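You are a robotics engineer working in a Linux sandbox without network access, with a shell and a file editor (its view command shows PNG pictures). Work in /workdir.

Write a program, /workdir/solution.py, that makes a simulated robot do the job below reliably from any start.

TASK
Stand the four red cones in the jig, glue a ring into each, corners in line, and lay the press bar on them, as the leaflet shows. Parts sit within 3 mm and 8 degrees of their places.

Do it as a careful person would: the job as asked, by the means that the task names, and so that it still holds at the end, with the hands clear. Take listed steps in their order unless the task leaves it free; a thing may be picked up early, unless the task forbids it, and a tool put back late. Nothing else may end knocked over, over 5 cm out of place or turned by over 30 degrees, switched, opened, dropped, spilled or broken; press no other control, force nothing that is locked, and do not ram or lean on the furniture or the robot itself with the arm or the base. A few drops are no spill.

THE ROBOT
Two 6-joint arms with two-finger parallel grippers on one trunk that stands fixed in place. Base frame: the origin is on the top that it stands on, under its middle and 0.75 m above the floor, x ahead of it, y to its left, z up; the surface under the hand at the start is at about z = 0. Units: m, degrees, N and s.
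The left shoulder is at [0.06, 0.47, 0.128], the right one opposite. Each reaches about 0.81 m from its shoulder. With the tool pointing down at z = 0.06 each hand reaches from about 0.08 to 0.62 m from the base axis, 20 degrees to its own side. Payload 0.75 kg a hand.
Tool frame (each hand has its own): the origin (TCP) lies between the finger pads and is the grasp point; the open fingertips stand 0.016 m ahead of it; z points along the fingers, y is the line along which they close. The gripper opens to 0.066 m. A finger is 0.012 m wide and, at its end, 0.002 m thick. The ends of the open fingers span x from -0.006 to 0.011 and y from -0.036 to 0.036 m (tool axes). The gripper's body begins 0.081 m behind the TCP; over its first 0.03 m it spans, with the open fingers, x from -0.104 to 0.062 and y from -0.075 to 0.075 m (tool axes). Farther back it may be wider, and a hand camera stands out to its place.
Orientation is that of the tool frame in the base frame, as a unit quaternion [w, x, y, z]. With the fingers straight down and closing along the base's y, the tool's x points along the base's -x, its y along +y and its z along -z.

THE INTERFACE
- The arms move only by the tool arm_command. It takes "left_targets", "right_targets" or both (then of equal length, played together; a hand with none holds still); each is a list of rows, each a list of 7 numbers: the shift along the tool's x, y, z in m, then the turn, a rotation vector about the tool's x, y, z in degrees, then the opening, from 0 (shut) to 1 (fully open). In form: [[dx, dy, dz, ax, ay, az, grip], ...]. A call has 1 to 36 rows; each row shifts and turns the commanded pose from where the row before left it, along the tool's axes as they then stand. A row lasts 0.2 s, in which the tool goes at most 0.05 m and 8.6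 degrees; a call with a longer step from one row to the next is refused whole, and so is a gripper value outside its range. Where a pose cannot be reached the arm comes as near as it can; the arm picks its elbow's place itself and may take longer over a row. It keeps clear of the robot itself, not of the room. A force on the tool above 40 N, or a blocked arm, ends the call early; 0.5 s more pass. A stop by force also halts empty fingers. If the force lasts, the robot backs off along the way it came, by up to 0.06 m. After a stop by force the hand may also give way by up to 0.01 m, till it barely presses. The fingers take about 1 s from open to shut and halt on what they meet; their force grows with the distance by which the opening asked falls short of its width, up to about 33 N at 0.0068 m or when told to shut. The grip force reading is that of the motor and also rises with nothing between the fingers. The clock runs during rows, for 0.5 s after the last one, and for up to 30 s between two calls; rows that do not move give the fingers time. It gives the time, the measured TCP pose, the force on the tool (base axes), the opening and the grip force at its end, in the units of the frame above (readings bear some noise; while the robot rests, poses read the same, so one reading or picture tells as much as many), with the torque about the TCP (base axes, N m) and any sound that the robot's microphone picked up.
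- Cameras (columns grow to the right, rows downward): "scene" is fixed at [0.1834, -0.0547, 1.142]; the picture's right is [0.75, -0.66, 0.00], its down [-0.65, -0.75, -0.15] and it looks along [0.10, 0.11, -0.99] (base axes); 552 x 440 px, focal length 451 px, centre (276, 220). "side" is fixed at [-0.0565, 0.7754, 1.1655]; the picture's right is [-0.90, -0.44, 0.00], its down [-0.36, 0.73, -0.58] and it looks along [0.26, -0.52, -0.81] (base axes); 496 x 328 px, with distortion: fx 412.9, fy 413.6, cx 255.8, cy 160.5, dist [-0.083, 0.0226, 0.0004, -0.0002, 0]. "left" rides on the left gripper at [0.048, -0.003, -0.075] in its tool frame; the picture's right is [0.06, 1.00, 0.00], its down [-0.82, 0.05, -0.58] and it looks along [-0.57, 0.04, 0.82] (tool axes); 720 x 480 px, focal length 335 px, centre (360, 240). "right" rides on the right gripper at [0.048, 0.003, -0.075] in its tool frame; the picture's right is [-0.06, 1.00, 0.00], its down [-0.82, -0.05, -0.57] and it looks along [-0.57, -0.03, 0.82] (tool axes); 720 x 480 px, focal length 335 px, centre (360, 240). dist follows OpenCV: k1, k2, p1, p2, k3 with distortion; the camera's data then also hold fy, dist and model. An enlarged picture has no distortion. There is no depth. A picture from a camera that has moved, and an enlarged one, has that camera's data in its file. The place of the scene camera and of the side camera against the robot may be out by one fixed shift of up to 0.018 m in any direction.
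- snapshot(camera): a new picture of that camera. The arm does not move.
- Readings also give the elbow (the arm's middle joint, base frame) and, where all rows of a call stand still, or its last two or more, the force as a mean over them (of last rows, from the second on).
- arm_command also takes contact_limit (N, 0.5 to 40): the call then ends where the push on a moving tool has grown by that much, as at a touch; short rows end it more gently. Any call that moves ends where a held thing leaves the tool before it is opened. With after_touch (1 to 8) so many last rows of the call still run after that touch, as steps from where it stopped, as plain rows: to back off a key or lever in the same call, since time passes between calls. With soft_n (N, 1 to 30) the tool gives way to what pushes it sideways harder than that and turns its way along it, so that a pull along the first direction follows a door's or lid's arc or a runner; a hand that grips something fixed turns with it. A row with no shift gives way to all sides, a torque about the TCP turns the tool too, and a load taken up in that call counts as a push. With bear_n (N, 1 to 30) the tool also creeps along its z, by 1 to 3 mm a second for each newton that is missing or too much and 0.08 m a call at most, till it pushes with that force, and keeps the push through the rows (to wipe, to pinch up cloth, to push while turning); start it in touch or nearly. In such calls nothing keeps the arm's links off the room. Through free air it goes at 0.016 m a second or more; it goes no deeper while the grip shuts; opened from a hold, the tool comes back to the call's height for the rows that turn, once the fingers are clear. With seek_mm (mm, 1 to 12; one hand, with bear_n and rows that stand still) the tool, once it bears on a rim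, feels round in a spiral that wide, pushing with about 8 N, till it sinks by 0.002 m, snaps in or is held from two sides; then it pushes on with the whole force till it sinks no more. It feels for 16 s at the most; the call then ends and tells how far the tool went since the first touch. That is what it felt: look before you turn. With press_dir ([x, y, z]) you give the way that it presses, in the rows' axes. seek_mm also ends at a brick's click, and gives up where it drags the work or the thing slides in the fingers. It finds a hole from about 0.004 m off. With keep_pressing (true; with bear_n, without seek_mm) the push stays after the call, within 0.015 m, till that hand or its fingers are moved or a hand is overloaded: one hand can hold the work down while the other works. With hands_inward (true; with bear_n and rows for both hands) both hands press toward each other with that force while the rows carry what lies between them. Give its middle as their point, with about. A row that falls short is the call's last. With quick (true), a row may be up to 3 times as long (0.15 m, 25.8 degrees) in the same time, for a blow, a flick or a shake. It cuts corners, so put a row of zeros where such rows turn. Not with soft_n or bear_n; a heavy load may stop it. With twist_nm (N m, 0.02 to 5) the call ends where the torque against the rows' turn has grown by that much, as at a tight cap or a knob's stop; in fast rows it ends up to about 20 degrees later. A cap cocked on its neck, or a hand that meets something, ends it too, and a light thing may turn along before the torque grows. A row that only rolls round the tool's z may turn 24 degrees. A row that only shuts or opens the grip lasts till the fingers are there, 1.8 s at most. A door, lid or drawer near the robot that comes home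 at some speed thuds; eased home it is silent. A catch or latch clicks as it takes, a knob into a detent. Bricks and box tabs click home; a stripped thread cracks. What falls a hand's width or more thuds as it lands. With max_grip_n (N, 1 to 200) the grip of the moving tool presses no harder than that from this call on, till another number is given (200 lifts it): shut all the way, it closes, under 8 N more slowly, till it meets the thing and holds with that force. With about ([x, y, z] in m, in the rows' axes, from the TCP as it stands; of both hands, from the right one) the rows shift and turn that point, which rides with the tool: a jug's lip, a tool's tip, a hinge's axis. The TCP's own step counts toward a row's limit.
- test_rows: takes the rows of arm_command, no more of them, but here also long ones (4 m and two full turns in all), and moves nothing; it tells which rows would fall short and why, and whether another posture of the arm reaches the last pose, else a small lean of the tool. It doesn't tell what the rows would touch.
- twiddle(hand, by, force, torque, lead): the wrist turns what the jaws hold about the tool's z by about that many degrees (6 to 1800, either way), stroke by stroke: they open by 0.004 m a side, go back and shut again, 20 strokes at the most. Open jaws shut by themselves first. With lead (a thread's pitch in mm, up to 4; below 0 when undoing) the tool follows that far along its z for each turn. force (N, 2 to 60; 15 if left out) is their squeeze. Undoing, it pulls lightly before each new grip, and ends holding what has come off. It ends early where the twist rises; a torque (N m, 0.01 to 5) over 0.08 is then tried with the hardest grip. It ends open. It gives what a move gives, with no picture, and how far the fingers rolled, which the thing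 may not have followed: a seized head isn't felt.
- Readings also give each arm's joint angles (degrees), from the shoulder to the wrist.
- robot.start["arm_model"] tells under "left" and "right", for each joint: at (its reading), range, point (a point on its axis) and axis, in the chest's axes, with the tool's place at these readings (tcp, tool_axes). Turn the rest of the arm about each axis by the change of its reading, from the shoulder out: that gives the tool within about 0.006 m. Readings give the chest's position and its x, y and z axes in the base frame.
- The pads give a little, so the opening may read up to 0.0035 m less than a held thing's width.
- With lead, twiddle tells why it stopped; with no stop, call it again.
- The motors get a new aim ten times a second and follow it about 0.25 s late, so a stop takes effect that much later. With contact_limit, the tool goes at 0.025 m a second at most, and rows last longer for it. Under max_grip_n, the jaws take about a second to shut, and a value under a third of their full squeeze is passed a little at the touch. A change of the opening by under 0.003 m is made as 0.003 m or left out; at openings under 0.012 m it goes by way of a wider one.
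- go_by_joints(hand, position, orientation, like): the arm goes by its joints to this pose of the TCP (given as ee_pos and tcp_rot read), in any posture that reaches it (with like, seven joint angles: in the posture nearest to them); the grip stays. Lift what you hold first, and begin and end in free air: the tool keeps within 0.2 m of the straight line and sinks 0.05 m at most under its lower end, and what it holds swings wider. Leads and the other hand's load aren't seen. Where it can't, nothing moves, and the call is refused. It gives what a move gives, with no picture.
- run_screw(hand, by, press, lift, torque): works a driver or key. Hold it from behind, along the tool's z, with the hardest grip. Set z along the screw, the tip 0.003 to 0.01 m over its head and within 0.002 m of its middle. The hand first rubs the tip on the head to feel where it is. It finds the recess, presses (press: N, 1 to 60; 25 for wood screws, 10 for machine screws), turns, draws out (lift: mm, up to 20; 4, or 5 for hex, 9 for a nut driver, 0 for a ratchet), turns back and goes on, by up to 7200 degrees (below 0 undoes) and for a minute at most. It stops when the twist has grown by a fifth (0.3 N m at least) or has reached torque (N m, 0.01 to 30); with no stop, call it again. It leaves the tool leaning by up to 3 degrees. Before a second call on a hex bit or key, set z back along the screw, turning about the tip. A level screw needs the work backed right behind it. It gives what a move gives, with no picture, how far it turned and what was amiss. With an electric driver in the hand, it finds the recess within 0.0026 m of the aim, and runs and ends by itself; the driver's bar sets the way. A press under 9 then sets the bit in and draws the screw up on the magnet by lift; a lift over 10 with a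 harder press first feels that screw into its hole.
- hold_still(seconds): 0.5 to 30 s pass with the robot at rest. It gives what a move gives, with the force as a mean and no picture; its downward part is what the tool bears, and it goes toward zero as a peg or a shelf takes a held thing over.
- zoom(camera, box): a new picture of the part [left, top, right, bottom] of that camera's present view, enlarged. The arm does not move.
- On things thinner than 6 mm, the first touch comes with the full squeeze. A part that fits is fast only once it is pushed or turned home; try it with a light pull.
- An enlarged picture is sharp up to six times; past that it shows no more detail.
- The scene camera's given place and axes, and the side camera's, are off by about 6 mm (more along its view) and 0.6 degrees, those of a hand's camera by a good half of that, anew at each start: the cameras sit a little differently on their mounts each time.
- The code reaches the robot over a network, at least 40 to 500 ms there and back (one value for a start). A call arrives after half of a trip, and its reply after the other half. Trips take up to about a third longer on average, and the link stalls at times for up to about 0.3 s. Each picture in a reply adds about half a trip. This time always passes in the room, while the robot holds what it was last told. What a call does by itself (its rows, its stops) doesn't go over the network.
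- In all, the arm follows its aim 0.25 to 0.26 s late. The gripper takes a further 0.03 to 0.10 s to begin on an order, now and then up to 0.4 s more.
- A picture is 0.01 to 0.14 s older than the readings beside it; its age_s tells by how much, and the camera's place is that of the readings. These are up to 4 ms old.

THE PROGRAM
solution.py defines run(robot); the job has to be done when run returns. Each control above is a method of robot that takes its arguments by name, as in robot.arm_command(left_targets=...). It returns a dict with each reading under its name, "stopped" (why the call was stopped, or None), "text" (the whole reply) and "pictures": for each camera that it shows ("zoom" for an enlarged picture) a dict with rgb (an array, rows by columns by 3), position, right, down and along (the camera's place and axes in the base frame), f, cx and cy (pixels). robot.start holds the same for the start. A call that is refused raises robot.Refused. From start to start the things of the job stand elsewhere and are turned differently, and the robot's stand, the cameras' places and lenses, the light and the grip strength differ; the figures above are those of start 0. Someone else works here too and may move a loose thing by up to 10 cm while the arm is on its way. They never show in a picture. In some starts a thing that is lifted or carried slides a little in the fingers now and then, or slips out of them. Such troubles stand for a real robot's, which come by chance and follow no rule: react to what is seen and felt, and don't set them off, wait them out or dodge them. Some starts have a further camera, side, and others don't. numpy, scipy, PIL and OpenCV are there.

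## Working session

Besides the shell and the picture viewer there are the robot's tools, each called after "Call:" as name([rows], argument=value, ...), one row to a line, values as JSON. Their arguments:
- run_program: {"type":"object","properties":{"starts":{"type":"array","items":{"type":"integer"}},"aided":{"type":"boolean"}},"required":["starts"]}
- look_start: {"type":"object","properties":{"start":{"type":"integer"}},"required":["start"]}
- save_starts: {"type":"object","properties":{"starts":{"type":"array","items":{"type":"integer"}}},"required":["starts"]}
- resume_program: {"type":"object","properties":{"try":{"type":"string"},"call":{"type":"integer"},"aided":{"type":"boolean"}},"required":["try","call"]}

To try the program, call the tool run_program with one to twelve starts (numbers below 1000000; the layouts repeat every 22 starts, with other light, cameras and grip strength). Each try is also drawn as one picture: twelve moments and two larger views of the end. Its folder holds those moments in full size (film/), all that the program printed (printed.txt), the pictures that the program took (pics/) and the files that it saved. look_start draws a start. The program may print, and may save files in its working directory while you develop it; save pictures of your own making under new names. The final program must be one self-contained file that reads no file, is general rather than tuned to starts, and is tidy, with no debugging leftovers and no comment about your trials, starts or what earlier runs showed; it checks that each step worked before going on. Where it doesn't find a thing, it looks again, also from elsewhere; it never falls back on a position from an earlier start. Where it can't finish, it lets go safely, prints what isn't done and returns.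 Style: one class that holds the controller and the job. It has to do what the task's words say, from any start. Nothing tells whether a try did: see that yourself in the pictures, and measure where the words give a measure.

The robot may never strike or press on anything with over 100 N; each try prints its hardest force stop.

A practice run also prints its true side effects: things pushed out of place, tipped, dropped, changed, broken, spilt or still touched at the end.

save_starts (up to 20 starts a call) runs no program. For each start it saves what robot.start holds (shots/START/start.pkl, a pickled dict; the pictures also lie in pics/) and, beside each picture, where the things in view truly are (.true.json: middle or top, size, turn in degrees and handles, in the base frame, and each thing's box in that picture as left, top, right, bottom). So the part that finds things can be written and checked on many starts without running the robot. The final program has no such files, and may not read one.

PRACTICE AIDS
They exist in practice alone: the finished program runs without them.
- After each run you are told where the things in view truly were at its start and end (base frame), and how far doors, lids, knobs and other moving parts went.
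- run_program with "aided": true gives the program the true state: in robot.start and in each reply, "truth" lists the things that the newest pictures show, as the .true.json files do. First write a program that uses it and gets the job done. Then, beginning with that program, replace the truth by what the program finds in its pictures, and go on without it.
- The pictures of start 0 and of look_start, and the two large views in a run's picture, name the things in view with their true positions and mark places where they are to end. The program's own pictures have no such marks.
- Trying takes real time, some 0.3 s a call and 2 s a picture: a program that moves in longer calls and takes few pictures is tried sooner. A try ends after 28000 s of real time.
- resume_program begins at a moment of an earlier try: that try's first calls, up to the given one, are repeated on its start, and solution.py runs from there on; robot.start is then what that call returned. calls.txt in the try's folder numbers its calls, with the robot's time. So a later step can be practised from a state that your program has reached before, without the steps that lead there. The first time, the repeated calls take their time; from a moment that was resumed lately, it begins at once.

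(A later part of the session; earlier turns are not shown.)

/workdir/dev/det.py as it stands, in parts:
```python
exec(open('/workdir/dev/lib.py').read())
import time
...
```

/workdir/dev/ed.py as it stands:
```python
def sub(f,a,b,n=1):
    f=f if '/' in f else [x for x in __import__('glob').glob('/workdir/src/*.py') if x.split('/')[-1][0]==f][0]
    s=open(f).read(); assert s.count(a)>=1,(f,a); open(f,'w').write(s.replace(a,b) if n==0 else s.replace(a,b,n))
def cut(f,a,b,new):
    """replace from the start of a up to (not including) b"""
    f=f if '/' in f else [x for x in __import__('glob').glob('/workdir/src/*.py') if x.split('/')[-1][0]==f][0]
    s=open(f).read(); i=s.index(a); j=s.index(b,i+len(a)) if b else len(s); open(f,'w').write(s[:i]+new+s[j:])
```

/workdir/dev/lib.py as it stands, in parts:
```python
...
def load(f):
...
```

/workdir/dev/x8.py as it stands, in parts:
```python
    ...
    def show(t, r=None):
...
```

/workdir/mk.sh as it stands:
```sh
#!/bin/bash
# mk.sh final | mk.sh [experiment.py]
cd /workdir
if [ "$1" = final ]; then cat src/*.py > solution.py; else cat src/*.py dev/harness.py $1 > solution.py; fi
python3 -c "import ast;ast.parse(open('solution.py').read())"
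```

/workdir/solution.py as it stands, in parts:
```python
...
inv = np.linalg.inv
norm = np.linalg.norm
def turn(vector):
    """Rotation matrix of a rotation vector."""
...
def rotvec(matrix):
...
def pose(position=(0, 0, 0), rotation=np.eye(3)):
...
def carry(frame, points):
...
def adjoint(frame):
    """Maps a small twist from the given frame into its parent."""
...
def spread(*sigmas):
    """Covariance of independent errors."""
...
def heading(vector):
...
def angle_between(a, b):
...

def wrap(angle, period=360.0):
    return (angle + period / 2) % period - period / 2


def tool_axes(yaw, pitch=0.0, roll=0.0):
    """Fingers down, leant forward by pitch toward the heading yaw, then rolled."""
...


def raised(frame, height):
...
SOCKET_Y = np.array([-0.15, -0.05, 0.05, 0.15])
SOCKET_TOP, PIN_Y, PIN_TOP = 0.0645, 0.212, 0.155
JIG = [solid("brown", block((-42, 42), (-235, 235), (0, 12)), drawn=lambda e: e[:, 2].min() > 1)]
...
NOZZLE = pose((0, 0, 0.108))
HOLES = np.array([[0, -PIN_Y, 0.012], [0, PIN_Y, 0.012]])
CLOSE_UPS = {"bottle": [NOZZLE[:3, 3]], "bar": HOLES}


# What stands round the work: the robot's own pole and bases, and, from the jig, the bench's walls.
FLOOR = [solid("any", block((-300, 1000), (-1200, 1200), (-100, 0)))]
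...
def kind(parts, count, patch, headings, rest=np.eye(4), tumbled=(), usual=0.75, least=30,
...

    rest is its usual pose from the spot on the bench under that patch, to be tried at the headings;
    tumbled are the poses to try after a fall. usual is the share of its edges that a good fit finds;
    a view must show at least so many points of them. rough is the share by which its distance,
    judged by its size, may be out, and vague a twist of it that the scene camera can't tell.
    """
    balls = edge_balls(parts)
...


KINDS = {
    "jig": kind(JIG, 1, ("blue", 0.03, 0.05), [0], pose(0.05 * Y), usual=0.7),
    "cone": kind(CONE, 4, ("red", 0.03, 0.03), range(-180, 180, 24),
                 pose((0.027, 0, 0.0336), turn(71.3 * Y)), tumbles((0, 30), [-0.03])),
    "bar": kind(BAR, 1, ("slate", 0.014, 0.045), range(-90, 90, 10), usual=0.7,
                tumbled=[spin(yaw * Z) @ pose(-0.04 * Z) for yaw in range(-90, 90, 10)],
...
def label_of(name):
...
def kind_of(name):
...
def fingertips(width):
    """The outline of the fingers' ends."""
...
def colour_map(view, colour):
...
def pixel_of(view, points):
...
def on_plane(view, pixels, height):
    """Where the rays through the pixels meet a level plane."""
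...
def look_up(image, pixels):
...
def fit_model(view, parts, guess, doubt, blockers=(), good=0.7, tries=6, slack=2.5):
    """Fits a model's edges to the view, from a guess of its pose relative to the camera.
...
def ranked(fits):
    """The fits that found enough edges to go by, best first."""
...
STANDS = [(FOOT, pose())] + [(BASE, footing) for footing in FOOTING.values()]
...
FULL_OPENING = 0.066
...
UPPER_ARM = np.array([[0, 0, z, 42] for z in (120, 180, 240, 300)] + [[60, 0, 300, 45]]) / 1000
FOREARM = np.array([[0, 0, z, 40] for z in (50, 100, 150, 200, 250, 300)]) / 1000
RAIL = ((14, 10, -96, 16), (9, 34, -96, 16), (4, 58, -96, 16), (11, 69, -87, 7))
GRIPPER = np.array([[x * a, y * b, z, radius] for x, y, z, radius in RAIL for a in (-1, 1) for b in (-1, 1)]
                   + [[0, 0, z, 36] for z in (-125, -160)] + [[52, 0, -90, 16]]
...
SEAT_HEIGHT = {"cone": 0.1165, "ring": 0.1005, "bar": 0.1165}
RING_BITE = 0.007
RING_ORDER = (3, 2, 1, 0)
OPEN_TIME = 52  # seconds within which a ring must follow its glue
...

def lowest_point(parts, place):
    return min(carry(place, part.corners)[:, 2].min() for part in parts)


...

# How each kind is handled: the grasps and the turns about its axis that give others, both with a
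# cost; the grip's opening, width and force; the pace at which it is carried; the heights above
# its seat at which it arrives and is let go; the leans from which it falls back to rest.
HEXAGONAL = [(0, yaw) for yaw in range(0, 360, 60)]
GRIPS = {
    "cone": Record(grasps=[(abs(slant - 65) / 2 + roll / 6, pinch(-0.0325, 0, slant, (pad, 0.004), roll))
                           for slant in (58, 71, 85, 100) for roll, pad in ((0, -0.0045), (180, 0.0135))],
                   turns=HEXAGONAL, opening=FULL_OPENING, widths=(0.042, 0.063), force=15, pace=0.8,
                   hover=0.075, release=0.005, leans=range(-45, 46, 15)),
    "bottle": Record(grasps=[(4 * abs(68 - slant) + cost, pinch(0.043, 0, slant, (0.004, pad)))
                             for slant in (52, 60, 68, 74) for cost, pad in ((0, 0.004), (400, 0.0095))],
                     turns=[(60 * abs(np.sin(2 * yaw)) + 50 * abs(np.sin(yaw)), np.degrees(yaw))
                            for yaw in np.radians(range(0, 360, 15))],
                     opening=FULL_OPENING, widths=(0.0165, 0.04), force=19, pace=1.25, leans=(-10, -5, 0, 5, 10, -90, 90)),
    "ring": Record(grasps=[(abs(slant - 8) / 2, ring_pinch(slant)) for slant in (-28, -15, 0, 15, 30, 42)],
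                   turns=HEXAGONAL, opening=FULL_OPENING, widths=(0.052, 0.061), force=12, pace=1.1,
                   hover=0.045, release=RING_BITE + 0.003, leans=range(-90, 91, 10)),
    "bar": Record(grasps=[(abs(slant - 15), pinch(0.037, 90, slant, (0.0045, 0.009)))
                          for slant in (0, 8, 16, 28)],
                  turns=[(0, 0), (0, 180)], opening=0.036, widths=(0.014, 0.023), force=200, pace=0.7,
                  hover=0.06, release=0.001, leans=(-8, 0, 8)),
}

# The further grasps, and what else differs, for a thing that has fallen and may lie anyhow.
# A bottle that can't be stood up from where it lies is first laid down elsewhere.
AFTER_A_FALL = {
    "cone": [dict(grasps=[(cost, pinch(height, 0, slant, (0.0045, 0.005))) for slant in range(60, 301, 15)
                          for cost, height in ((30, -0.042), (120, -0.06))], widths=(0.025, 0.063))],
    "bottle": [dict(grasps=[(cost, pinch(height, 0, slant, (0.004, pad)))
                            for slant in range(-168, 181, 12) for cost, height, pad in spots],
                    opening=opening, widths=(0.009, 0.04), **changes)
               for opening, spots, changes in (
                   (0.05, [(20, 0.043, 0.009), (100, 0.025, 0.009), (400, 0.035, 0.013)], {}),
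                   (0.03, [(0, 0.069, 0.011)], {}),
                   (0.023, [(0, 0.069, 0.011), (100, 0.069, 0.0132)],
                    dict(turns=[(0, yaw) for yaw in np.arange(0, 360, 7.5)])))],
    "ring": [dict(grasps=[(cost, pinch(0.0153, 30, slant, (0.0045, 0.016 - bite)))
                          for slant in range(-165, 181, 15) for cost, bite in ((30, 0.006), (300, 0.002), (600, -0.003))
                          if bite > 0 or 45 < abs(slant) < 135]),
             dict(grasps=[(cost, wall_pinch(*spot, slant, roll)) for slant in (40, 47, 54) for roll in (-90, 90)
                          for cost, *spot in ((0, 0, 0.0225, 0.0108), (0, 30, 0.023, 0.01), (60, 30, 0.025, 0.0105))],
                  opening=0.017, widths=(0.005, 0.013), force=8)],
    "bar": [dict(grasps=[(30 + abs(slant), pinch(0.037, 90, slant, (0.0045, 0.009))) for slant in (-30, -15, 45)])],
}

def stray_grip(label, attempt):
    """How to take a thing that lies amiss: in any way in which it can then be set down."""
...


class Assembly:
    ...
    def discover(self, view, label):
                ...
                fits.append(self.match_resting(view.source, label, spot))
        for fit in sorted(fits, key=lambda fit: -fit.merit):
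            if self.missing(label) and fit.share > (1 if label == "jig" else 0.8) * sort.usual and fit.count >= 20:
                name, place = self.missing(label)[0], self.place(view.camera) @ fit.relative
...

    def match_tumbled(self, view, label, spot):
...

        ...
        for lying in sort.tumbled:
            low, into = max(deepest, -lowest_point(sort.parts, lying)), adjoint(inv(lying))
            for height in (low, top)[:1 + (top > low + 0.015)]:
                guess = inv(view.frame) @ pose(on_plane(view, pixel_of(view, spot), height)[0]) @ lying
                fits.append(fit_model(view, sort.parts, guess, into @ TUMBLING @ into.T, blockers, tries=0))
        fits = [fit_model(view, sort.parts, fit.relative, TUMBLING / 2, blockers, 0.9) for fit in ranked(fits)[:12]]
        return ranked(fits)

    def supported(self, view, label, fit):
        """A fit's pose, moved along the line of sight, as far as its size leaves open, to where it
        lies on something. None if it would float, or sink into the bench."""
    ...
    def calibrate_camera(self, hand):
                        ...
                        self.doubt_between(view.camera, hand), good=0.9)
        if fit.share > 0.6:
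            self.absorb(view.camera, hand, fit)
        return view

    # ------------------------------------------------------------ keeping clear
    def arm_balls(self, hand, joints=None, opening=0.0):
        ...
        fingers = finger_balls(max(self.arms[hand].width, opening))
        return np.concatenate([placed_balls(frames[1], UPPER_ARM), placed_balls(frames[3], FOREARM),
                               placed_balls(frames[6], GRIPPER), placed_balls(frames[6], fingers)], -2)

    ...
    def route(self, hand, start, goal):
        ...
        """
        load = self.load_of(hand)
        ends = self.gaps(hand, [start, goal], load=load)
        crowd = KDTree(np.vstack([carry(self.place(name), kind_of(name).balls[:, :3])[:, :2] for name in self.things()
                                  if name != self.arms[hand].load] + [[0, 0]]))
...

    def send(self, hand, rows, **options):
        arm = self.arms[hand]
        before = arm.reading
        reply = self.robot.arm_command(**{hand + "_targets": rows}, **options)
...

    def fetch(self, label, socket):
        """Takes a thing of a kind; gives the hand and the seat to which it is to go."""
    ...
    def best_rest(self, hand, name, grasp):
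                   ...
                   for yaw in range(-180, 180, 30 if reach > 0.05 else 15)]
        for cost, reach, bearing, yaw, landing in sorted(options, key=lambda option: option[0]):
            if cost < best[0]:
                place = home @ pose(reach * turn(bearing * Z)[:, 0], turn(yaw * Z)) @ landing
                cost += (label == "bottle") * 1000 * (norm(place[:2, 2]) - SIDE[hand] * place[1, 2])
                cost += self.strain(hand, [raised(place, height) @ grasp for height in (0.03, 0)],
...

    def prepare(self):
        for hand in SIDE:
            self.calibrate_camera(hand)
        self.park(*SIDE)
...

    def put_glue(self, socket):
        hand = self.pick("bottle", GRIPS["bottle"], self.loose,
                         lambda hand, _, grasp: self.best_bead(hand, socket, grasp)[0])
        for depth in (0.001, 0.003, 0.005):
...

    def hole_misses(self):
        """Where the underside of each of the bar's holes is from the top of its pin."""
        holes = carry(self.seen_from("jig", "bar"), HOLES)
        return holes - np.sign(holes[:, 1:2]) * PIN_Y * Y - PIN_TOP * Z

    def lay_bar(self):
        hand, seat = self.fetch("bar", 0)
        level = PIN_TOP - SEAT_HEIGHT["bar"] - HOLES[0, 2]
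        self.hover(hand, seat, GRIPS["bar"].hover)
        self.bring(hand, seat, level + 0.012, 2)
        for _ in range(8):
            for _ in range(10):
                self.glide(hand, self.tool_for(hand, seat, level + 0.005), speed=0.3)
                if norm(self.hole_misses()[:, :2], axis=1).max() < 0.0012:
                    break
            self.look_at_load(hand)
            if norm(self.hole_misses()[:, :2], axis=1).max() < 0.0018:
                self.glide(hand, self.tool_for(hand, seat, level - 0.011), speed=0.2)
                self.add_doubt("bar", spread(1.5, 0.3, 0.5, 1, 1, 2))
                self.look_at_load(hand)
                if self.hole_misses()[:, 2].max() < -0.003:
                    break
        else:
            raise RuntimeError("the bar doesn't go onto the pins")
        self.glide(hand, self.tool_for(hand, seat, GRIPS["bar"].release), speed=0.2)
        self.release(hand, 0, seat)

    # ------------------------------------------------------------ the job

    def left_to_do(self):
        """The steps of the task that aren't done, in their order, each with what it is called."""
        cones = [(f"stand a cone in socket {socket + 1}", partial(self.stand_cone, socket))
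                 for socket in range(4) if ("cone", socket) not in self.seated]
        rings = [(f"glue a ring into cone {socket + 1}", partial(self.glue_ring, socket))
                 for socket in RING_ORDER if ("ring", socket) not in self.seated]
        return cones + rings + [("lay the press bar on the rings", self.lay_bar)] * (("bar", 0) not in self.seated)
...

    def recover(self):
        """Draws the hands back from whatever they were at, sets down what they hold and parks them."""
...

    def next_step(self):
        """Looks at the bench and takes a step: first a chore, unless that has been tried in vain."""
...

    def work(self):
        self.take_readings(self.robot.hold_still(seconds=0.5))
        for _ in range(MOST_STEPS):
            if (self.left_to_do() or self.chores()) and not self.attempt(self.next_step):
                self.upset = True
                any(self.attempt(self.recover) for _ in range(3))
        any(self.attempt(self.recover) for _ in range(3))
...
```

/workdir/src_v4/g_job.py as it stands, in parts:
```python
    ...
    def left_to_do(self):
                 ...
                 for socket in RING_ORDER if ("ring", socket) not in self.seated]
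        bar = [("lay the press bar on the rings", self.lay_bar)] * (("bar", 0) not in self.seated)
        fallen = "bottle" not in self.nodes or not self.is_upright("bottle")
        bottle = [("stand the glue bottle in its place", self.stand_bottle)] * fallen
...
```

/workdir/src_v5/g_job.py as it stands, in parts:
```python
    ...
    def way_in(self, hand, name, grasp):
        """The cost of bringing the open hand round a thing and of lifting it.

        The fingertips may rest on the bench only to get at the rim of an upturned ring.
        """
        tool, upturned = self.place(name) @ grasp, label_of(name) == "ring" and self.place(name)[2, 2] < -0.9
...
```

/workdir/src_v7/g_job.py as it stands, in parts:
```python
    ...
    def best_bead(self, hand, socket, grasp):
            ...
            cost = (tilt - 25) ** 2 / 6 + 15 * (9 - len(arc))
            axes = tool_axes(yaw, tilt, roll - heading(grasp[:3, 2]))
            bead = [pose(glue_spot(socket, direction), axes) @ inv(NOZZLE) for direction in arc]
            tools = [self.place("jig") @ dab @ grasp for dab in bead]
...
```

```bash
cd /workdir; cp -r src src_v9; cat > /tmp/e12.py <<'EOF'
exec(open('/workdir/dev/ed.py').read())
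cut('g','    def hole_misses(self):','    # ------------------------------------------------------------ the job','''    def hole_misses(self):
        """Where the underside of each of the bar's holes is from the top of its pin."""
        holes = carry(self.seen_from("jig", "bar"), HOLES)
        return holes - np.sign(holes[:, 1:2]) * PIN_Y * Y - PIN_TOP * Z

    def over_pins(self, within):
        return norm(self.hole_misses()[:, :2], axis=1).max() < within

    def thread_bar(self, hand, seat):
        """Lines the bar's holes up with the pins and lowers it; tells whether it went all the way."""
        for _ in range(10):
            self.glide(hand, self.tool_for(hand, seat, BAR_ON_PINS + 0.005), speed=0.3)
            if self.over_pins(0.0012):
                break
        self.look_at_load(hand)
        if not self.over_pins(0.0018):
            return False
        self.glide(hand, self.tool_for(hand, seat, BAR_ON_PINS - 0.011), speed=0.2)
        self.add_doubt("bar", spread(1.5, 0.3, 0.5, 1, 1, 2))
        self.look_at_load(hand)
        if self.hole_misses()[:, 2].max() > -0.003 or not self.over_pins(0.004):
            return False
        tool = self.tool_for(hand, seat, GRIPS["bar"].release)
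        self.glide(hand, tool, speed=0.2)
        return self.miss(hand, tool) < 10

    def lay_bar(self):
        hand, seat = self.fetch("bar", 0)
        self.hover(hand, seat, GRIPS["bar"].hover)
        self.bring(hand, seat, BAR_ON_PINS + 0.012, 2)
        if not any(self.thread_bar(hand, seat) for _ in range(10)):
            raise RuntimeError("the bar doesn't go onto the pins")
        self.release(hand, 0, seat)

''')
sub('f','''RING_BITE = 0.007
''','''BAR_ON_PINS = PIN_TOP - SEAT_HEIGHT["bar"] - HOLES[0, 2]  # above its seat, where it meets the pins
RING_BITE = 0.007
''')
EOF
python3 /tmp/e12.py; ./mk.sh final; awk 'length>105{print FILENAME":"FNR": "length}' solution.py | wc -l; awk 'length>100' solution.py | wc -l;  awk 'length>110{print FNR": "length}' solution.py | tr '\n' ' '; python3 -m pyflakes solution.py 2>&1 | head; python3 - <<'EOF'
import ast,re
s=open('/workdir/solution.py').read(); t=ast.parse(s)
names=[n.name for n in ast.walk(t) if isinstance(n,ast.FunctionDef)]+[x.id for n in t.body if isinstance(n,ast.Assign) for tt in n.targets for x in ast.walk(tt) if isinstance(x,ast.Name)]
print([n for n in names if len(re.findall(r'\b'+n+r'\b',s))<2])
attrs=set(n.attr for n in ast.walk(t) if isinstance(n,ast.Attribute) and isinstance(n.ctx,ast.Store))|set(k.arg for n in ast.walk(t) if isinstance(n,ast.Call) and getattr(n.func,'id','')=='Record' for k in n.keywords if k.arg)
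loads=set(n.attr for n in ast.walk(t) if isinstance(n,ast.Attribute) and isinstance(n.ctx,ast.Load))
print(attrs-loads)
for f in ast.walk(t):
    if isinstance(f,ast.FunctionDef):
        st={x.id for x in ast.walk(f) if isinstance(x,ast.Name) and isinstance(x.ctx,ast.Store)}|{a.arg for a in f.args.args}
        ld={x.id for x in ast.walk(f) if isinstance(x,ast.Name) and isinstance(x.ctx,ast.Load)}
        if st-ld-{'_','self'}: print(f.name,st-ld)
print([f.name for f in ast.walk(t) if isinstance(f,ast.FunctionDef) and not ast.get_docstring(f) and f.end_lineno-f.lineno>5])
EOF
```

```text
36
71
663: 113 780: 111 781: 113 817: 115 834: 123 858: 120 860: 112 861: 118 863: 116 1080: 111 1140: 115 1160: 116 1283: 118 1974: 115 
python3.13: No module named pyflakes
['wrap', '__init__', 'SOCKET_TOP']
set()
['__init__', 'set_doubt', 'take_readings', 'send', 'prepare', 'put_glue', 'lay_bar', 'work', 'drafted', 'better']
```

```bash
cd /workdir; for f in src/*.py; do awk -v f=${f:4:1} 'length>100{print f":"FNR"|"$0}' $f; done
```

```text
c:115|            for yaw in np.linspace(0, 360, round(1 + 11 * np.sin(np.radians(tilt))), endpoint=False)]
c:123|    tumbled are the poses to try after a fall. usual is the share of its edges that a good fit finds;
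e:20|GRIPPER = np.array([[x * a, y * b, z, radius] for x, y, z, radius in RAIL for a in (-1, 1) for b in (-1, 1)]
e:77|        steps = inv(levers @ levers.transpose(0, 2, 1) + 0.001 * np.eye(3)) @ levers @ (points - tips)[..., None]
e:83|    """Sets of five postures between two others, which lead the tool along tracks, lifted more or less."""
e:85|    for track, steep, *lifts in itertools.product(tracks, (False, True), *[(0, 0.04, 0.09, 0.15)] * 2):
f:14|LOOKOUTS = np.array([(0.3, -0.3, 0), (0.3, 0.3, 0), (0.15, -0.15, 0), (0.15, 0.15, 0), (0.45, -0.1, 0),
f:46|    sides = [angle_between(place[:3, 0], turn(yaw * level[:3, 2]) @ level[:3, 0]) for yaw in range(0, 360, 60)]
f:47|    return min(sides) < 12 and angle_between(place[:3, 2], level[:3, 2]) < 6 and abs(place - level)[2, 3] < 0.005
f:62|    return pinch(0.016, 30, slant, (0.0045, 0.016 - (RING_BITE - 0.0045 * np.sin(lean)) / np.cos(lean)))
f:81|        drop = max(0, 0.003 - (body[:, 2] - body[:, 3]).min(), -lowest_point(fingertips(opening), tool))
f:83|            ways.append((40 * abs(lean) + 30000 * drop + 60 * max(0, slant - 70), raised(tool, drop) @ inv(grasp)))
f:92|    "cone": Record(grasps=[(abs(slant - 65) / 2 + roll / 6, pinch(-0.0325, 0, slant, (pad, 0.004), roll))
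f:93|                           for slant in (58, 71, 85, 100) for roll, pad in ((0, -0.0045), (180, 0.0135))],
f:97|                             for slant in (52, 60, 68, 74) for cost, pad in ((0, 0.004), (400, 0.0095))],
f:100|                     opening=FULL_OPENING, widths=(0.0165, 0.04), force=19, pace=1.25, leans=(-10, -5, 0, 5, 10, -90, 90)),
f:101|    "ring": Record(grasps=[(abs(slant - 8) / 2, ring_pinch(slant)) for slant in (-28, -15, 0, 15, 30, 42)],
f:106|                  turns=[(0, 0), (0, 180)], opening=0.036, widths=(0.014, 0.023), force=200, pace=0.7,
f:113|    "cone": [dict(grasps=[(cost, pinch(height, 0, slant, (0.0045, 0.005))) for slant in range(60, 301, 15)
f:114|                          for cost, height in ((30, -0.042), (120, -0.06))], widths=(0.025, 0.063))],
f:124|                          for slant in range(-165, 181, 15) for cost, bite in ((30, 0.006), (300, 0.002), (600, -0.003))
f:126|             dict(grasps=[(cost, wall_pinch(*spot, slant, roll)) for slant in (40, 47, 54) for roll in (-90, 90)
f:127|                          for cost, *spot in ((0, 0, 0.0225, 0.0108), (0, 30, 0.023, 0.01), (60, 30, 0.025, 0.0105))],
f:129|    "bar": [dict(grasps=[(30 + abs(slant), pinch(0.037, 90, slant, (0.0045, 0.009))) for slant in (-30, -15, 45)])],
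f:202|        return [name for name in self.things(sort) if self.nodes[name].parent is None and name != "jig"]
f:314|        return [(kind_of(name).parts, self.place(name)) for name in self.things() if name != besides] + STANDS
f:346|        """Whether a new picture of the hand's camera shows the thing; the others are used if it shows them."""
f:367|        return np.min([gap_to_model(parts, place, balls) for parts, place in self.models() + [(FLOOR, pose())]
f:406|            if self.missing(label) and fit.share > (1 if label == "jig" else 0.8) * sort.usual and fit.count >= 20:
f:424|                guess = inv(view.frame) @ pose(on_plane(view, pixel_of(view, spot), height)[0]) @ lying
f:425|                fits.append(fit_model(view, sort.parts, guess, into @ TUMBLING @ into.T, blockers, tries=0))
f:426|        fits = [fit_model(view, sort.parts, fit.relative, TUMBLING / 2, blockers, 0.9) for fit in ranked(fits)[:12]]
f:434|        places = np.array([pose(share * sort.rough * sight) @ place for share in np.linspace(-2.5, 2.5, 41)])
f:442|        """Adds a missing thing that a hand's view shows toward a spot, as the overview bears out best."""
f:476|                               placed_balls(frames[6], GRIPPER), placed_balls(frames[6], fingers)], -2)
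f:532|        """Rough ways between two points: the straight one and, for a load, round the jig's near side."""
f:549|        crowd = KDTree(np.vstack([carry(self.place(name), kind_of(name).balls[:, :3])[:, :2] for name in self.things()
f:565|                wanted = np.minimum(ends[0] + (gone - 3) / 1200, ends[1] + (gone[-1] - gone - 3) / 1200)
f:576|            for way in sorted(map(drafted, arches(hand, start, goal, tracks)), key=lambda way: way.cost):
f:615|        if "left the tool" in stopped:  # it may only have turned, as the fingers will show once they rest
f:666|            count = 1 + int(max(norm(tool[:3, 3] - last[:3, 3]) / 0.01, norm(rotvec(inv(last) @ tool)) / 3))
f:675|        """A line that leads away from something; where that is out of reach, the shoulder lifts the arm."""
f:680|            return self.joints(hand) - np.outer(np.linspace(0, np.degrees(0.05 / reach), 6), np.eye(6)[1])
g:49|                options.append((cost + self.effort(hand, tool) - 100 * self.is_free(eye, spot), hand, tool))
g:57|        """Looks from above for the missing things of a kind: where their colour shows, and then all over."""
g:74|                    elif norm(spot - looked, axis=1).min() > 0.06 and norm(spot - looked[-1]) < 0.25:
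g:80|        """The pose, from the jig, in which a thing belongs on the bench: at first, where it is found."""
g:112|        """The cost of bringing the open hand round a thing and of lifting it, brushing by so much leave.
g:146|        """A cost of a tool pose that takes long to reach or is far from the arm's easiest posture."""
g:150|        moves = abs(joints - self.joints(hand)).max() + abs(self.joints(other_hand(hand)) - PARKED).max()
g:164|            grasp = min(alike, key=lambda option: norm(rotvec(inv(first) @ self.place(name) @ option)))
g:190|        """The loose things that have to be put back, since they lie amiss or out of the hands' way."""
g:233|        clear = (tool for tool in tools if self.strain(hand, [tool], load=self.load_of(hand)) < np.inf)
g:255|        hand = self.pick(label, GRIPS[label], self.loose, lambda *way: self.best_seat(*way, socket)[0])
g:325|        home = self.place("jig") @ self.home_of(name) @ (arm.grasp if arm.load else grasp) @ inv(grasp)
g:326|        home, ways = levelled(label, home) @ inv(KINDS[label].rest), landings(label, grasp, arm.opening)
g:328|        options = [(cost - ways[0][0] + 20000 * reach + 10 * min(abs(yaw), 60), reach, bearing, yaw, landing)
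g:339|                    best = min(best, (cost, inv(self.place("jig")) @ place), key=lambda option: option[0])
g:401|                bottle = pose(rotation=tool_axes(yaw, tilt, roll - heading(grasp[:3, 2]))) @ inv(NOZZLE)
g:421|        self.glide(hand, *(self.tool_for(hand, dab, -depth) for dab in bead[1:]), speed=0.17, pressing=True)
g:430|        middle = np.vstack([np.linspace(a, b, 32, endpoint=False) for a, b in zip(corners, corners[1:])])
g:433|        return look_up(colour_map(view, "white"), pixel_of(view, carry(self.place("jig"), seat))).sum()
g:458|        self.best_grasp(self.loose("ring"), GRIPS["ring"], lambda *way: self.best_seat(*way, socket)[0])
g:472|        hand = self.pick(label, stray_grip(label, attempt), self.astray, lambda *way: self.best_rest(*way)[0])
g:485|        """Lines the bar's holes up with the pins and lowers it; tells whether it went all the way."""
g:518|        return cones + rings + [("lay the press bar on the rings", self.lay_bar)] * (("bar", 0) not in self.seated)
g:521|        texts = {f"put the {name} back": label_of(name) for name in self.astray() + self.missing("bottle")}
g:522|        return [(text, partial(self.put_back, label, self.tries[text])) for text, label in texts.items()]
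g:525|        """Draws the hands back from whatever they were at, sets down what they hold and parks them."""
g:545|        """Looks at the bench and takes a step: first a chore, unless that has been tried in vain."""
g:554|            text, step = min(chores + steps, key=lambda entry: self.tries[entry[0]] - 2 * (entry in chores))
```

```bash
cd /workdir; cp -r src src_v10; cat > /tmp/e13.py <<'EOF'
exec(open('/workdir/dev/ed.py').read())
cut('b','def wrap(','def tool_axes','')
open('/workdir/dev/lib.py','a').write('def wrap(angle, period=360.0): return (angle + period / 2) % period - period / 2\n')
sub('c','SOCKET_TOP, PIN_Y, PIN_TOP = 0.0645, 0.212, 0.155','PIN_Y, PIN_TOP = 0.212, 0.155')
sub('c','''            for yaw in np.linspace(0, 360, round(1 + 11 * np.sin(np.radians(tilt))), endpoint=False)]''',
'''            for yaw in np.linspace(0, 360, round(2 + 11 * np.sin(np.radians(tilt))))[:-1]]''')
sub('c','''    rest is its usual pose from the spot on the bench under that patch, to be tried at the headings;
    tumbled are the poses to try after a fall. usual is the share of its edges that a good fit finds;
    a view must show at least so many points of them. rough is the share by which its distance,
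    judged by its size, may be out, and vague a twist of it that the scene camera can't tell.
''','''    rest: its usual pose from the spot on the bench under that patch, tried at the headings.
    tumbled: the poses to try after a fall.
    usual: the share of its edges that a good fit finds.
    least: the number of points on its edges that a view must show.
    rough: the share by which its distance, judged by its size, may be out.
    vague: a twist of it that the scene camera can't tell.
''')
sub('c','''CLOSE_UPS = {"bottle": [NOZZLE[:3, 3]], "bar": HOLES}

''','''CLOSE_UPS = {"bottle": [NOZZLE[:3, 3]], "bar": HOLES}
''')
sub('e','''GRIPPER = np.array([[x * a, y * b, z, radius] for x, y, z, radius in RAIL for a in (-1, 1) for b in (-1, 1)]
''','''GRIPPER = np.array([[x * a, y * b, z, radius] for x, y, z, radius in RAIL
                    for a in (-1, 1) for b in (-1, 1)]
''')
sub('e','''        steps = inv(levers @ levers.transpose(0, 2, 1) + 0.001 * np.eye(3)) @ levers @ (points - tips)[..., None]
''','''        damped = levers @ levers.transpose(0, 2, 1) + 0.001 * np.eye(3)
        steps = inv(damped) @ levers @ (points - tips)[..., None]
''')
sub('e','''Sets of five postures between two others, which lead the tool along tracks, lifted more or less."""
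    postures, points = [], []
    for track, steep, *lifts in itertools.product(tracks, (False, True), *[(0, 0.04, 0.09, 0.15)] * 2):''',
'''Sets of five postures between two others that lead the tool in an arch over each track."""
    postures, points, heights = [], [], (0, 0.04, 0.09, 0.15)
    for track, steep, *lifts in itertools.product(tracks, (False, True), heights, heights):''')
sub('f','''(0.15, -0.15, 0), (0.15, 0.15, 0), (0.45, -0.1, 0),
                     (0.4''','''(0.15, -0.15, 0), (0.15, 0.15, 0),
                     (0.45, -0.1, 0), (0.4''')
cut('f','    sides = [angle_between(place','def lowest_point','''    sides = [angle_between(place[:3, 0], turn(yaw * level[:3, 2]) @ level[:3, 0])
             for yaw in range(0, 360, 60)]
    tilt = angle_between(place[:3, 2], level[:3, 2])
    return min(sides) < 12 and tilt < 6 and abs(place - level)[2, 3] < 0.005


''')
sub('f','''    return pinch(0.016, 30, slant, (0.0045, 0.016 - (RING_BITE - 0.0045 * np.sin(lean)) / np.cos(lean)))''',
'''    bite = (RING_BITE - 0.0045 * np.sin(lean)) / np.cos(lean)
    return pinch(0.016, 30, slant, (0.0045, 0.016 - bite))''')
sub('f','''        drop = max(0, 0.003 - (body[:, 2] - body[:, 3]).min(), -lowest_point(fingertips(opening), tool))
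''','''        drop = max(0, 0.003 - (body[:, 2] - body[:, 3]).min(),
                   -lowest_point(fingertips(opening), tool))
''')
sub('f','''            ways.append((40 * abs(lean) + 30000 * drop + 60 * max(0, slant - 70), raised(tool, drop) @ inv(grasp)))
''','''            cost = 40 * abs(lean) + 30000 * drop + 60 * max(0, slant - 70)
            ways.append((cost, raised(tool, drop) @ inv(grasp)))
''')
cut('f','# How each kind is handled','def stray_grip','''HEXAGONAL = [(0, yaw) for yaw in range(0, 360, 60)]

# How each kind is handled: the grasps and the turns about its axis that give others, both with a
# cost; the grip's opening, width and force; the pace at which it is carried; the heights above
# its seat at which it arrives and is let go; the leans from which it falls back to rest.
GRIPS = {
    "cone": Record(
        grasps=[(abs(slant - 65) / 2 + roll / 6, pinch(-0.0325, 0, slant, (pad, 0.004), roll))
                for slant in (58, 71, 85, 100) for roll, pad in ((0, -0.0045), (180, 0.0135))],
        turns=HEXAGONAL, opening=FULL_OPENING, widths=(0.042, 0.063), force=15, pace=0.8,
        hover=0.075, release=0.005, leans=range(-45, 46, 15)),
    "bottle": Record(
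        grasps=[(4 * abs(68 - slant) + cost, pinch(0.043, 0, slant, (0.004, pad)))
                for slant in (52, 60, 68, 74) for cost, pad in ((0, 0.004), (400, 0.0095))],
        turns=[(60 * abs(np.sin(2 * yaw)) + 50 * abs(np.sin(yaw)), np.degrees(yaw))
               for yaw in np.radians(range(0, 360, 15))],
        opening=FULL_OPENING, widths=(0.0165, 0.04), force=19, pace=1.25,
        leans=(-10, -5, 0, 5, 10, -90, 90)),
    "ring": Record(
        grasps=[(abs(slant - 8) / 2, ring_pinch(slant)) for slant in (-28, -15, 0, 15, 30, 42)],
        turns=HEXAGONAL, opening=FULL_OPENING, widths=(0.052, 0.061), force=12, pace=1.1,
        hover=0.045, release=RING_BITE + 0.003, leans=range(-90, 91, 10)),
    "bar": Record(
        grasps=[(abs(slant - 15), pinch(0.037, 90, slant, (0.0045, 0.009)))
                for slant in (0, 8, 16, 28)],
        turns=[(0, 0), (0, 180)], opening=0.036, widths=(0.014, 0.023), force=200, pace=0.7,
        hover=0.06, release=0.001, leans=(-8, 0, 8)),
}

# The further grasps, and what else differs, for a thing that has fallen and may lie anyhow.
# A bottle that can't be stood up from where it lies is first laid down elsewhere.
AFTER_A_FALL = {
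    "cone": [dict(grasps=[(cost, pinch(height, 0, slant, (0.0045, 0.005)))
                          for slant in range(60, 301, 15)
                          for cost, height in ((30, -0.042), (120, -0.06))],
                  widths=(0.025, 0.063))],
    "bottle": [dict(grasps=[(cost, pinch(height, 0, slant, (0.004, pad)))
                            for slant in range(-168, 181, 12) for cost, height, pad in spots],
                    opening=opening, widths=(0.009, 0.04), **changes)
               for opening, spots, changes in (
                   (0.05, [(20, 0.043, 0.009), (100, 0.025, 0.009), (400, 0.035, 0.013)], {}),
                   (0.03, [(0, 0.069, 0.011)], {}),
                   (0.023, [(0, 0.069, 0.011), (100, 0.069, 0.0132)],
                    dict(turns=[(0, yaw) for yaw in np.arange(0, 360, 7.5)])))],
    "ring": [dict(grasps=[(cost, pinch(0.0153, 30, slant, (0.0045, 0.016 - bite)))
                          for slant in range(-165, 181, 15)
                          for cost, bite in ((30, 0.006), (300, 0.002), (600, -0.003))
                          if bite > 0 or 45 < abs(slant) < 135]),
             dict(grasps=[(cost, wall_pinch(*spot, slant, roll))
                          for slant in (40, 47, 54) for roll in (-90, 90)
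                          for cost, *spot in ((0, 0, 0.0225, 0.0108), (0, 30, 0.023, 0.01),
                                              (60, 30, 0.025, 0.0105))],
                  opening=0.017, widths=(0.005, 0.013), force=8)],
    "bar": [dict(grasps=[(30 + abs(slant), pinch(0.037, 90, slant, (0.0045, 0.009)))
                         for slant in (-30, -15, 45)])],
}


''')
sub('f','''        return [name for name in self.things(sort) if self.nodes[name].parent is None and name != "jig"]''',
'''        return [name for name in self.things(sort)
                if self.nodes[name].parent is None and name != "jig"]''')
sub('f','''        return [(kind_of(name).parts, self.place(name)) for name in self.things() if name != besides] + STANDS''',
'''        names = [name for name in self.things() if name != besides]
        return [(kind_of(name).parts, self.place(name)) for name in names] + STANDS''')
sub('f',"""Whether a new picture of the hand's camera shows the thing; the others are used if it shows them.""",
"""Whether a new picture of the hand's camera shows a thing; the others help if in sight.""")
sub('f','''        return np.min([gap_to_model(parts, place, balls) for parts, place in self.models() + [(FLOOR, pose())]
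''','''        return np.min([gap_to_model(parts, place, balls)
                       for parts, place in self.models() + [(FLOOR, pose())]
''')
sub('f','''        for fit in sorted(fits, key=lambda fit: -fit.merit):
            if self.missing(label) and fit.share > (1 if label == "jig" else 0.8) * sort.usual and fit.count >= 20:''',
'''        enough = (1 if label == "jig" else 0.8) * sort.usual
        for fit in sorted(fits, key=lambda fit: -fit.merit):
            if self.missing(label) and fit.share > enough and fit.count >= 20:''')
cut('f','''            low, into = max(deepest''','''        return ranked(fits)
''','''            low, into = max(deepest, -lowest_point(sort.parts, lying)), adjoint(inv(lying))
            doubt = into @ TUMBLING @ into.T
            for height in (low, top)[:1 + (top > low + 0.015)]:
                patch = on_plane(view, pixel_of(view, spot), height)[0]
                guess = inv(view.frame) @ pose(patch) @ lying
                fits.append(fit_model(view, sort.parts, guess, doubt, blockers, tries=0))
        fits = [fit_model(view, sort.parts, fit.relative, TUMBLING / 2, blockers, 0.9)
                for fit in ranked(fits)[:12]]
''')
sub('f','''        places = np.array([pose(share * sort.rough * sight) @ place for share in np.linspace(-2.5, 2.5, 41)])''',
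'''        places = np.array([pose(share * sort.rough * sight) @ place
                           for share in np.linspace(-2.5, 2.5, 41)])''')
sub('f',"Adds a missing thing that a hand's view shows toward a spot, as the overview bears out best.","Adds a missing thing that a hand's view shows toward a spot and the overview bears out.")
sub('f','''        return np.concatenate([placed_balls(frames[1], UPPER_ARM), placed_balls(frames[3], FOREARM),
                               placed_balls(frames[6], GRIPPER), placed_balls(frames[6], fingers)], -2)''',
'''        limbs = ((1, UPPER_ARM), (3, FOREARM), (6, GRIPPER), (6, fingers))
        return np.concatenate([placed_balls(frames[k], balls) for k, balls in limbs], -2)''')
sub('f',"Rough ways between two points: the straight one and, for a load, round the jig's near side.","Rough ways between two points: straight and, for a load, round the jig's near side.")
sub('f','''        crowd = KDTree(np.vstack([carry(self.place(name), kind_of(name).balls[:, :3])[:, :2] for name in self.things()
                                  if name != self.arms[hand].load] + [[0, 0]]))''',
'''        outlines = [carry(self.place(name), kind_of(name).balls[:, :3])[:, :2]
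                    for name in self.things() if name != self.arms[hand].load]
        crowd = KDTree(np.vstack(outlines + [[0, 0]]))''')
sub('f','''                wanted = np.minimum(ends[0] + (gone - 3) / 1200, ends[1] + (gone[-1] - gone - 3) / 1200)''',
'''                wanted = np.minimum(ends[0] + (gone - 3) / 1200,
                                    ends[1] + (gone[-1] - gone - 3) / 1200)''')
sub('f','''            for way in sorted(map(drafted, arches(hand, start, goal, tracks)), key=lambda way: way.cost):''',
'''            drafts = map(drafted, arches(hand, start, goal, tracks))
            for way in sorted(drafts, key=lambda way: way.cost):''')
sub('f','''        if "left the tool" in stopped:  # it may only have turned, as the fingers will show once they rest
''','''        if "left the tool" in stopped:
            # The load may only have turned, as the fingers will show once they rest.
''')
sub('f','''            count = 1 + int(max(norm(tool[:3, 3] - last[:3, 3]) / 0.01, norm(rotvec(inv(last) @ tool)) / 3))''',
'''            whole = inv(last) @ tool
            count = 1 + int(max(norm(whole[:3, 3]) / 0.01, norm(rotvec(whole)) / 3))''')
sub('f',"A line that leads away from something; where that is out of reach, the shoulder lifts the arm.","A line away from something; where that is out of reach, the shoulder lifts the arm.")
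sub('f','''            return self.joints(hand) - np.outer(np.linspace(0, np.degrees(0.05 / reach), 6), np.eye(6)[1])''',
'''            lifts = np.linspace(0, np.degrees(0.05 / reach), 6)
            return self.joints(hand) - np.outer(lifts, np.eye(6)[1])''')
sub('f','''    def send(self, hand, rows, **options):
''','''    def send(self, hand, rows, **options):
        """Plays rows and checks that the arm wasn't stopped and that it still has its load."""
''')
sub('g','''                options.append((cost + self.effort(hand, tool) - 100 * self.is_free(eye, spot), hand, tool))''',
'''                cost += self.effort(hand, tool) - 100 * self.is_free(eye, spot)
                options.append((cost, hand, tool))''')
sub('g',"Looks from above for the missing things of a kind: where their colour shows, and then all over.","Looks from above for missing things: where their colour shows, and then all over.")
sub('g','''                    elif norm(spot - looked, axis=1).min() > 0.06 and norm(spot - looked[-1]) < 0.25:
                        aims.insert(0, spot)''','''                    elif (norm(spot - looked, axis=1).min() > 0.06
                          and norm(spot - looked[-1]) < 0.25):
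                        aims.insert(0, spot)''')
sub('g',"The pose, from the jig, in which a thing belongs on the bench: at first, where it is found.","Where, from the jig, a thing belongs on the bench: at first, where it is found.")
sub('g','''The cost of bringing the open hand round a thing and of lifting it, brushing by so much leave.

''','''The cost of bringing the open hand round a thing and of lifting it.

        leave is the depth to which the hand may brush other things.
''')
sub('g',"A cost of a tool pose that takes long to reach or is far from the arm's easiest posture.","A cost of a tool pose that takes long to reach or is far from the easiest posture.")
sub('g','''        moves = abs(joints - self.joints(hand)).max() + abs(self.joints(other_hand(hand)) - PARKED).max()
''','''        moves = abs(joints - self.joints(hand)).max()
        moves += abs(self.joints(other_hand(hand)) - PARKED).max()
''')
sub('g','''            grasp = min(alike, key=lambda option: norm(rotvec(inv(first) @ self.place(name) @ option)))
''','''            planned = inv(first) @ self.place(name)
            grasp = min(alike, key=lambda option: norm(rotvec(planned @ option)))
''')
sub('g','''            if not seen or norm(change[:3]) > 20 or norm(change[3:]) > (12 if step else 25) \\
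                    or self.way_in(hand, name, grasp, 0.001 + 0.001 * step) > limit:''','''            moved = norm(change[:3]) > 20 or norm(change[3:]) > (12 if step else 25)
            if not seen or moved or self.way_in(hand, name, grasp, 0.001 + 0.001 * step) > limit:''')
sub('g',"The loose things that have to be put back, since they lie amiss or out of the hands' way.","The loose things that have to be put back, since they lie amiss or are hard to get at.")
sub('g','''        clear = (tool for tool in tools if self.strain(hand, [tool], load=self.load_of(hand)) < np.inf)
''','''        load = self.load_of(hand)
        clear = (tool for tool in tools if self.strain(hand, [tool], load=load) < np.inf)
''')
sub('g','''    def fetch(self, label, socket):''','''    def seat_cost(self, socket, hand, name, grasp):
        return self.best_seat(hand, name, grasp, socket)[0]

    def fetch(self, label, socket):''')
sub('g','lambda *way: self.best_seat(*way, socket)[0]','partial(self.seat_cost, socket)',0)
cut('g','''        home = self.place("jig") @ self.home_of(name) @ (arm''','''        for cost, reach, bearing, yaw, landing in sorted''','''        tool = self.place("jig") @ self.home_of(name) @ (arm.grasp if arm.load else grasp)
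        home = levelled(label, tool @ inv(grasp)) @ inv(KINDS[label].rest)
        ways = landings(label, grasp, arm.opening)
        shifts = [(0, 0), *itertools.product((0.025, 0.05, 0.1, 0.15, 0.25), range(0, 360, 45))]
        options = [(cost - ways[0][0] + 20000 * reach + 10 * min(abs(yaw), 60),
                    reach, bearing, yaw, landing)
                   for (cost, landing), (reach, bearing) in itertools.product(ways, shifts)
                   for yaw in range(-180, 180, 30 if reach > 0.05 else 15)]
''')
sub('g','''                    best = min(best, (cost, inv(self.place("jig")) @ place), key=lambda option: option[0])
''','''                if cost < best[0]:
                    best = cost, inv(self.place("jig")) @ place
''')
sub('g','''                bottle = pose(rotation=tool_axes(yaw, tilt, roll - heading(grasp[:3, 2]))) @ inv(NOZZLE)
                bead = [pose(spots[direction]) @ bottle for direction in arc]''','''                axes = tool_axes(yaw, tilt, roll - heading(grasp[:3, 2]))
                bead = [pose(spots[direction], axes) @ inv(NOZZLE) for direction in arc]''')
sub('g','''        self.glide(hand, *(self.tool_for(hand, dab, -depth) for dab in bead[1:]), speed=0.17, pressing=True)''',
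'''        stroke = [self.tool_for(hand, dab, -depth) for dab in bead[1:]]
        self.glide(hand, *stroke, speed=0.17, pressing=True)''')
sub('g','''        middle = np.vstack([np.linspace(a, b, 32, endpoint=False) for a, b in zip(corners, corners[1:])])''',
'''        middle = np.linspace(corners[:-1], corners[1:], 32, endpoint=False).reshape(-1, 3)''')
sub('g','''        return look_up(colour_map(view, "white"), pixel_of(view, carry(self.place("jig"), seat))).sum()''',
'''        pixels = pixel_of(view, carry(self.place("jig"), seat))
        return look_up(colour_map(view, "white"), pixels).sum()''')
sub('g','''    def put_glue(self, socket):
''','''    def put_glue(self, socket):
        """Takes the bottle, lays a bead, deeper each time, till glue shows, and puts it back."""
''')
sub('g','''        self.best_grasp(self.loose("ring"), GRIPS["ring"], partial''','''        # Glue is only put on once a ring is known to be within reach.
        self.best_grasp(self.loose("ring"), GRIPS["ring"], partial''')
sub('g','''        hand = self.pick(label, stray_grip(label, attempt), self.astray, lambda *way: self.best_rest(*way)[0])''',
'''        grip = stray_grip(label, attempt)
        hand = self.pick(label, grip, self.astray, lambda *way: self.best_rest(*way)[0])''')
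sub('g',"Lines the bar's holes up with the pins and lowers it; tells whether it went all the way.","Lines the bar's holes up with the pins and lowers it; tells whether it went home.")
sub('g','''        return cones + rings + [("lay the press bar on the rings", self.lay_bar)] * (("bar", 0) not in self.seated)''',
'''        bar = [("lay the press bar on the rings", self.lay_bar)]
        return cones + rings + ([] if ("bar", 0) in self.seated else bar)''')
cut('g','''        texts = {f"put the''','''    def recover(self):''','''        """The steps that tidy up, each with what it is called."""
        texts = {name: f"put the {name} back" for name in self.astray() + self.missing("bottle")}
        return [(text, partial(self.put_back, label_of(name), self.tries[text]))
                for name, text in texts.items()]

''')
sub('g',"Draws the hands back from whatever they were at, sets down what they hold and parks them.","Draws the hands back from what they were at, sets down their loads and parks them.")
sub('g',"Looks at the bench and takes a step: first a chore, unless that has been tried in vain.","Looks at the bench and takes a step: first a chore, unless it was tried in vain.")
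sub('g','''            text, step = min(chores + steps, key=lambda entry: self.tries[entry[0]] - 2 * (entry in chores))''',
'''            text, step = min(chores + steps,
                             key=lambda entry: self.tries[entry[0]] - 2 * (entry in chores))''')
sub('g','''    def next_step(self):''','''    def clear_hands(self):
        for _ in range(3):
            if self.attempt(self.recover):
                break

    def next_step(self):''')
sub('g','any(self.attempt(self.recover) for _ in range(3))','self.clear_hands()',0)
sub('g','''    def work(self):
''','''    def work(self):
        """Takes step after step till the job is done, and tells of whatever isn't."""
''')
sub('g','''    def prepare(self):
''','''    def prepare(self):
        """Finds the things, and how the cameras and the arms are out."""
''')
sub('f','''        if fit.share > 0.6:
            self.absorb(view.camera, hand, fit)
        return view
''','''        if fit.share > 0.6:
            self.absorb(view.camera, hand, fit)
''')
EOF
python3 /tmp/e13.py; ./mk.sh final; awk 'length>100{print FNR": "$0}' solution.py; wc solution.py
python3 - <<'EOF'
import glob,numpy as np
def ld(d):
    g={}; exec(''.join(open(f).read() for f in sorted(glob.glob(d+'/*.py'))),g); return g
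A,B=ld('/workdir/src_v10'),ld('/workdir/src')
def same(a,b):
    if isinstance(a,dict): return a.keys()==b.keys() and all(same(a[k],b[k]) for k in a)
    if hasattr(a,'__dict__') and not callable(a): return same(vars(a),vars(b))
    if isinstance(a,(list,tuple)): return len(a)==len(b) and all(same(x,y) for x,y in zip(a,b))
    if isinstance(a,np.ndarray): return a.shape==b.shape and np.allclose(a,b)
    return a==b
print([k for k in A if k.isupper() and (k not in B or not same(A[k],B[k]))])
EOF
```

```text
1200:         """Adds a missing thing that a hand's view shows toward a spot and the overview bears out."""
  2088  12306 104012 solution.py
['SOCKET_TOP']
```

```bash
cd /workdir; python3 - <<'EOF'
exec(open('/workdir/dev/ed.py').read())
sub('f',"Adds a missing thing that a hand's view shows toward a spot and the overview bears out.","Adds a missing thing that a hand's view shows near a spot, as the overview bears out.")
EOF
diff <(cat src_v10/[fg]*.py) <(cat src/[fg]*.py) | grep -c .; sed -n '/def best_rest/,/def carry_home/p;/def best_bead/,/def lay_bead/p;/def chores/,$p' src/g_job.py; ./mk.sh
```

```text
351
    def best_rest(self, hand, name, grasp):
        """The cost of the easiest way to set a thing down at or near its home, and its pose then.

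        The hand returns to where it took the thing, however that has since been seen to sit in it.
        """
        label, arm, best = label_of(name), self.arms[hand], (np.inf, None)
        tool = self.place("jig") @ self.home_of(name) @ (arm.grasp if arm.load else grasp)
        home = levelled(label, tool @ inv(grasp)) @ inv(KINDS[label].rest)
        ways = landings(label, grasp, arm.opening)
        shifts = [(0, 0), *itertools.product((0.025, 0.05, 0.1, 0.15, 0.25), range(0, 360, 45))]
        options = [(cost - ways[0][0] + 20000 * reach + 10 * min(abs(yaw), 60),
                    reach, bearing, yaw, landing)
                   for (cost, landing), (reach, bearing) in itertools.product(ways, shifts)
                   for yaw in range(-180, 180, 30 if reach > 0.05 else 15)]
        for cost, reach, bearing, yaw, landing in sorted(options, key=lambda option: option[0]):
            if cost < best[0]:
                place = home @ pose(reach * turn(bearing * Z)[:, 0], turn(yaw * Z)) @ landing
                cost += (label == "bottle") * 1000 * (norm(place[:2, 2]) - SIDE[hand] * place[1, 2])
                cost += self.strain(hand, [raised(place, height) @ grasp for height in (0.03, 0)],
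                                    ["bench"], (name, inv(grasp)))
                if cost < best[0]:
                    cost += self.way_back(hand, place @ grasp, (name, "bench"))[0] / 4
                if cost < best[0]:
                    best = cost, inv(self.place("jig")) @ place
        return best

    def carry_home(self, hand):
    def best_bead(self, hand, socket, grasp):
        """The cost of the easiest way to draw the nozzle along a seat, and the bottle's poses.

        The nozzle points at the middle of the stretch, so that it leans clear of the rim.
        """
        best, jig, cone = (np.inf, None), self.place("jig"), self.seated["cone", socket]
        spots = {direction: glue_spot(socket, direction) for direction in range(0, 360, 30)}
        for (first, last), tilt, yaw, roll in itertools.product(
                ((-120, 120), (-60, 120), (-120, 60)), (25, 35, 45, 55), spots, range(-50, 51, 25)):
            arc = [(yaw + k) % 360 for k in range(first, last + 1, 30) if tilt < 50 or abs(k) <= 90]
            cost = (tilt - 25) ** 2 / 6 + 15 * (9 - len(arc))
            if cost < best[0]:
                axes = tool_axes(yaw, tilt, roll - heading(grasp[:3, 2]))
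                bead = [pose(spots[direction], axes) @ inv(NOZZLE) for direction in arc]
                tools = list(jig @ bead @ grasp)
                tools = [raised(tools[len(tools) // 2], 0.04), *tools, raised(tools[-1], 0.04)]
                cost += self.effort(hand, tools[0])
            if cost < best[0]:
                cost += self.strain(hand, tools, [cone], ("bottle", inv(grasp)))
                best = min(best, (cost, bead), key=lambda option: option[0])
        return best

    def lay_bead(self, hand, socket, depth):
    def chores(self):
        """The steps that tidy up, each with what it is called."""
        texts = {name: f"put the {name} back" for name in self.astray() + self.missing("bottle")}
        return [(text, partial(self.put_back, label_of(name), self.tries[text]))
                for name, text in texts.items()]

    def recover(self):
        """Draws the hands back from what they were at, sets down their loads and parks them."""
        self.take_readings(self.robot.hold_still(seconds=1.0))
        for hand, arm in self.arms.items():
            if arm.load:
                self.play(hand, self.retreat(hand, lifted(hand, self.place(hand), 0.05)), 0.5)
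                self.set_down(hand, self.carry_home(hand))
            elif arm.grip == 0 or self.gaps(hand, self.joints(hand)).min() < MARGIN:
                self.let_go(hand, *self.things(), "bench")
        self.park(*SIDE)

    def attempt(self, action):
        """Tells whether an action went through."""
        try:
            action()
        except (RuntimeError, LookupError, ValueError, self.robot.Refused) as trouble:
            print("Trouble:", trouble)
            return False
        return True

    def clear_hands(self):
        for _ in range(3):
            if self.attempt(self.recover):
                break

    def next_step(self):
        """Looks at the bench and takes a step: first a chore, unless it was tried in vain."""
        if any(arm.grip == 0 for arm in self.arms.values()):
            self.recover()
        if not self.calibrated:
            self.prepare()
        self.survey()
        chores, steps = self.chores(), self.left_to_do()[:1]
        self.upset = bool(chores)
        if chores or steps:
            text, step = min(chores + steps,
                             key=lambda entry: self.tries[entry[0]] - 2 * (entry in chores))
            self.tries[text] += 1
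            step()
            if (text, step) in steps:
                self.tries.clear()

    def work(self):
        """Takes step after step till the job is done, and tells of whatever isn't."""
        self.take_readings(self.robot.hold_still(seconds=0.5))
        for _ in range(MOST_STEPS):
            if (self.left_to_do() or self.chores()) and not self.attempt(self.next_step):
                self.upset = True
                self.clear_hands()
        self.clear_hands()
        for text, _ in self.left_to_do() + self.chores():
            print("Not done:", text)
        for socket in self.unglued:
            print(f"Not done: the ring of cone {socket + 1} fell in where there was no fresh glue")


def run(robot):
    Assembly(robot).work()
```

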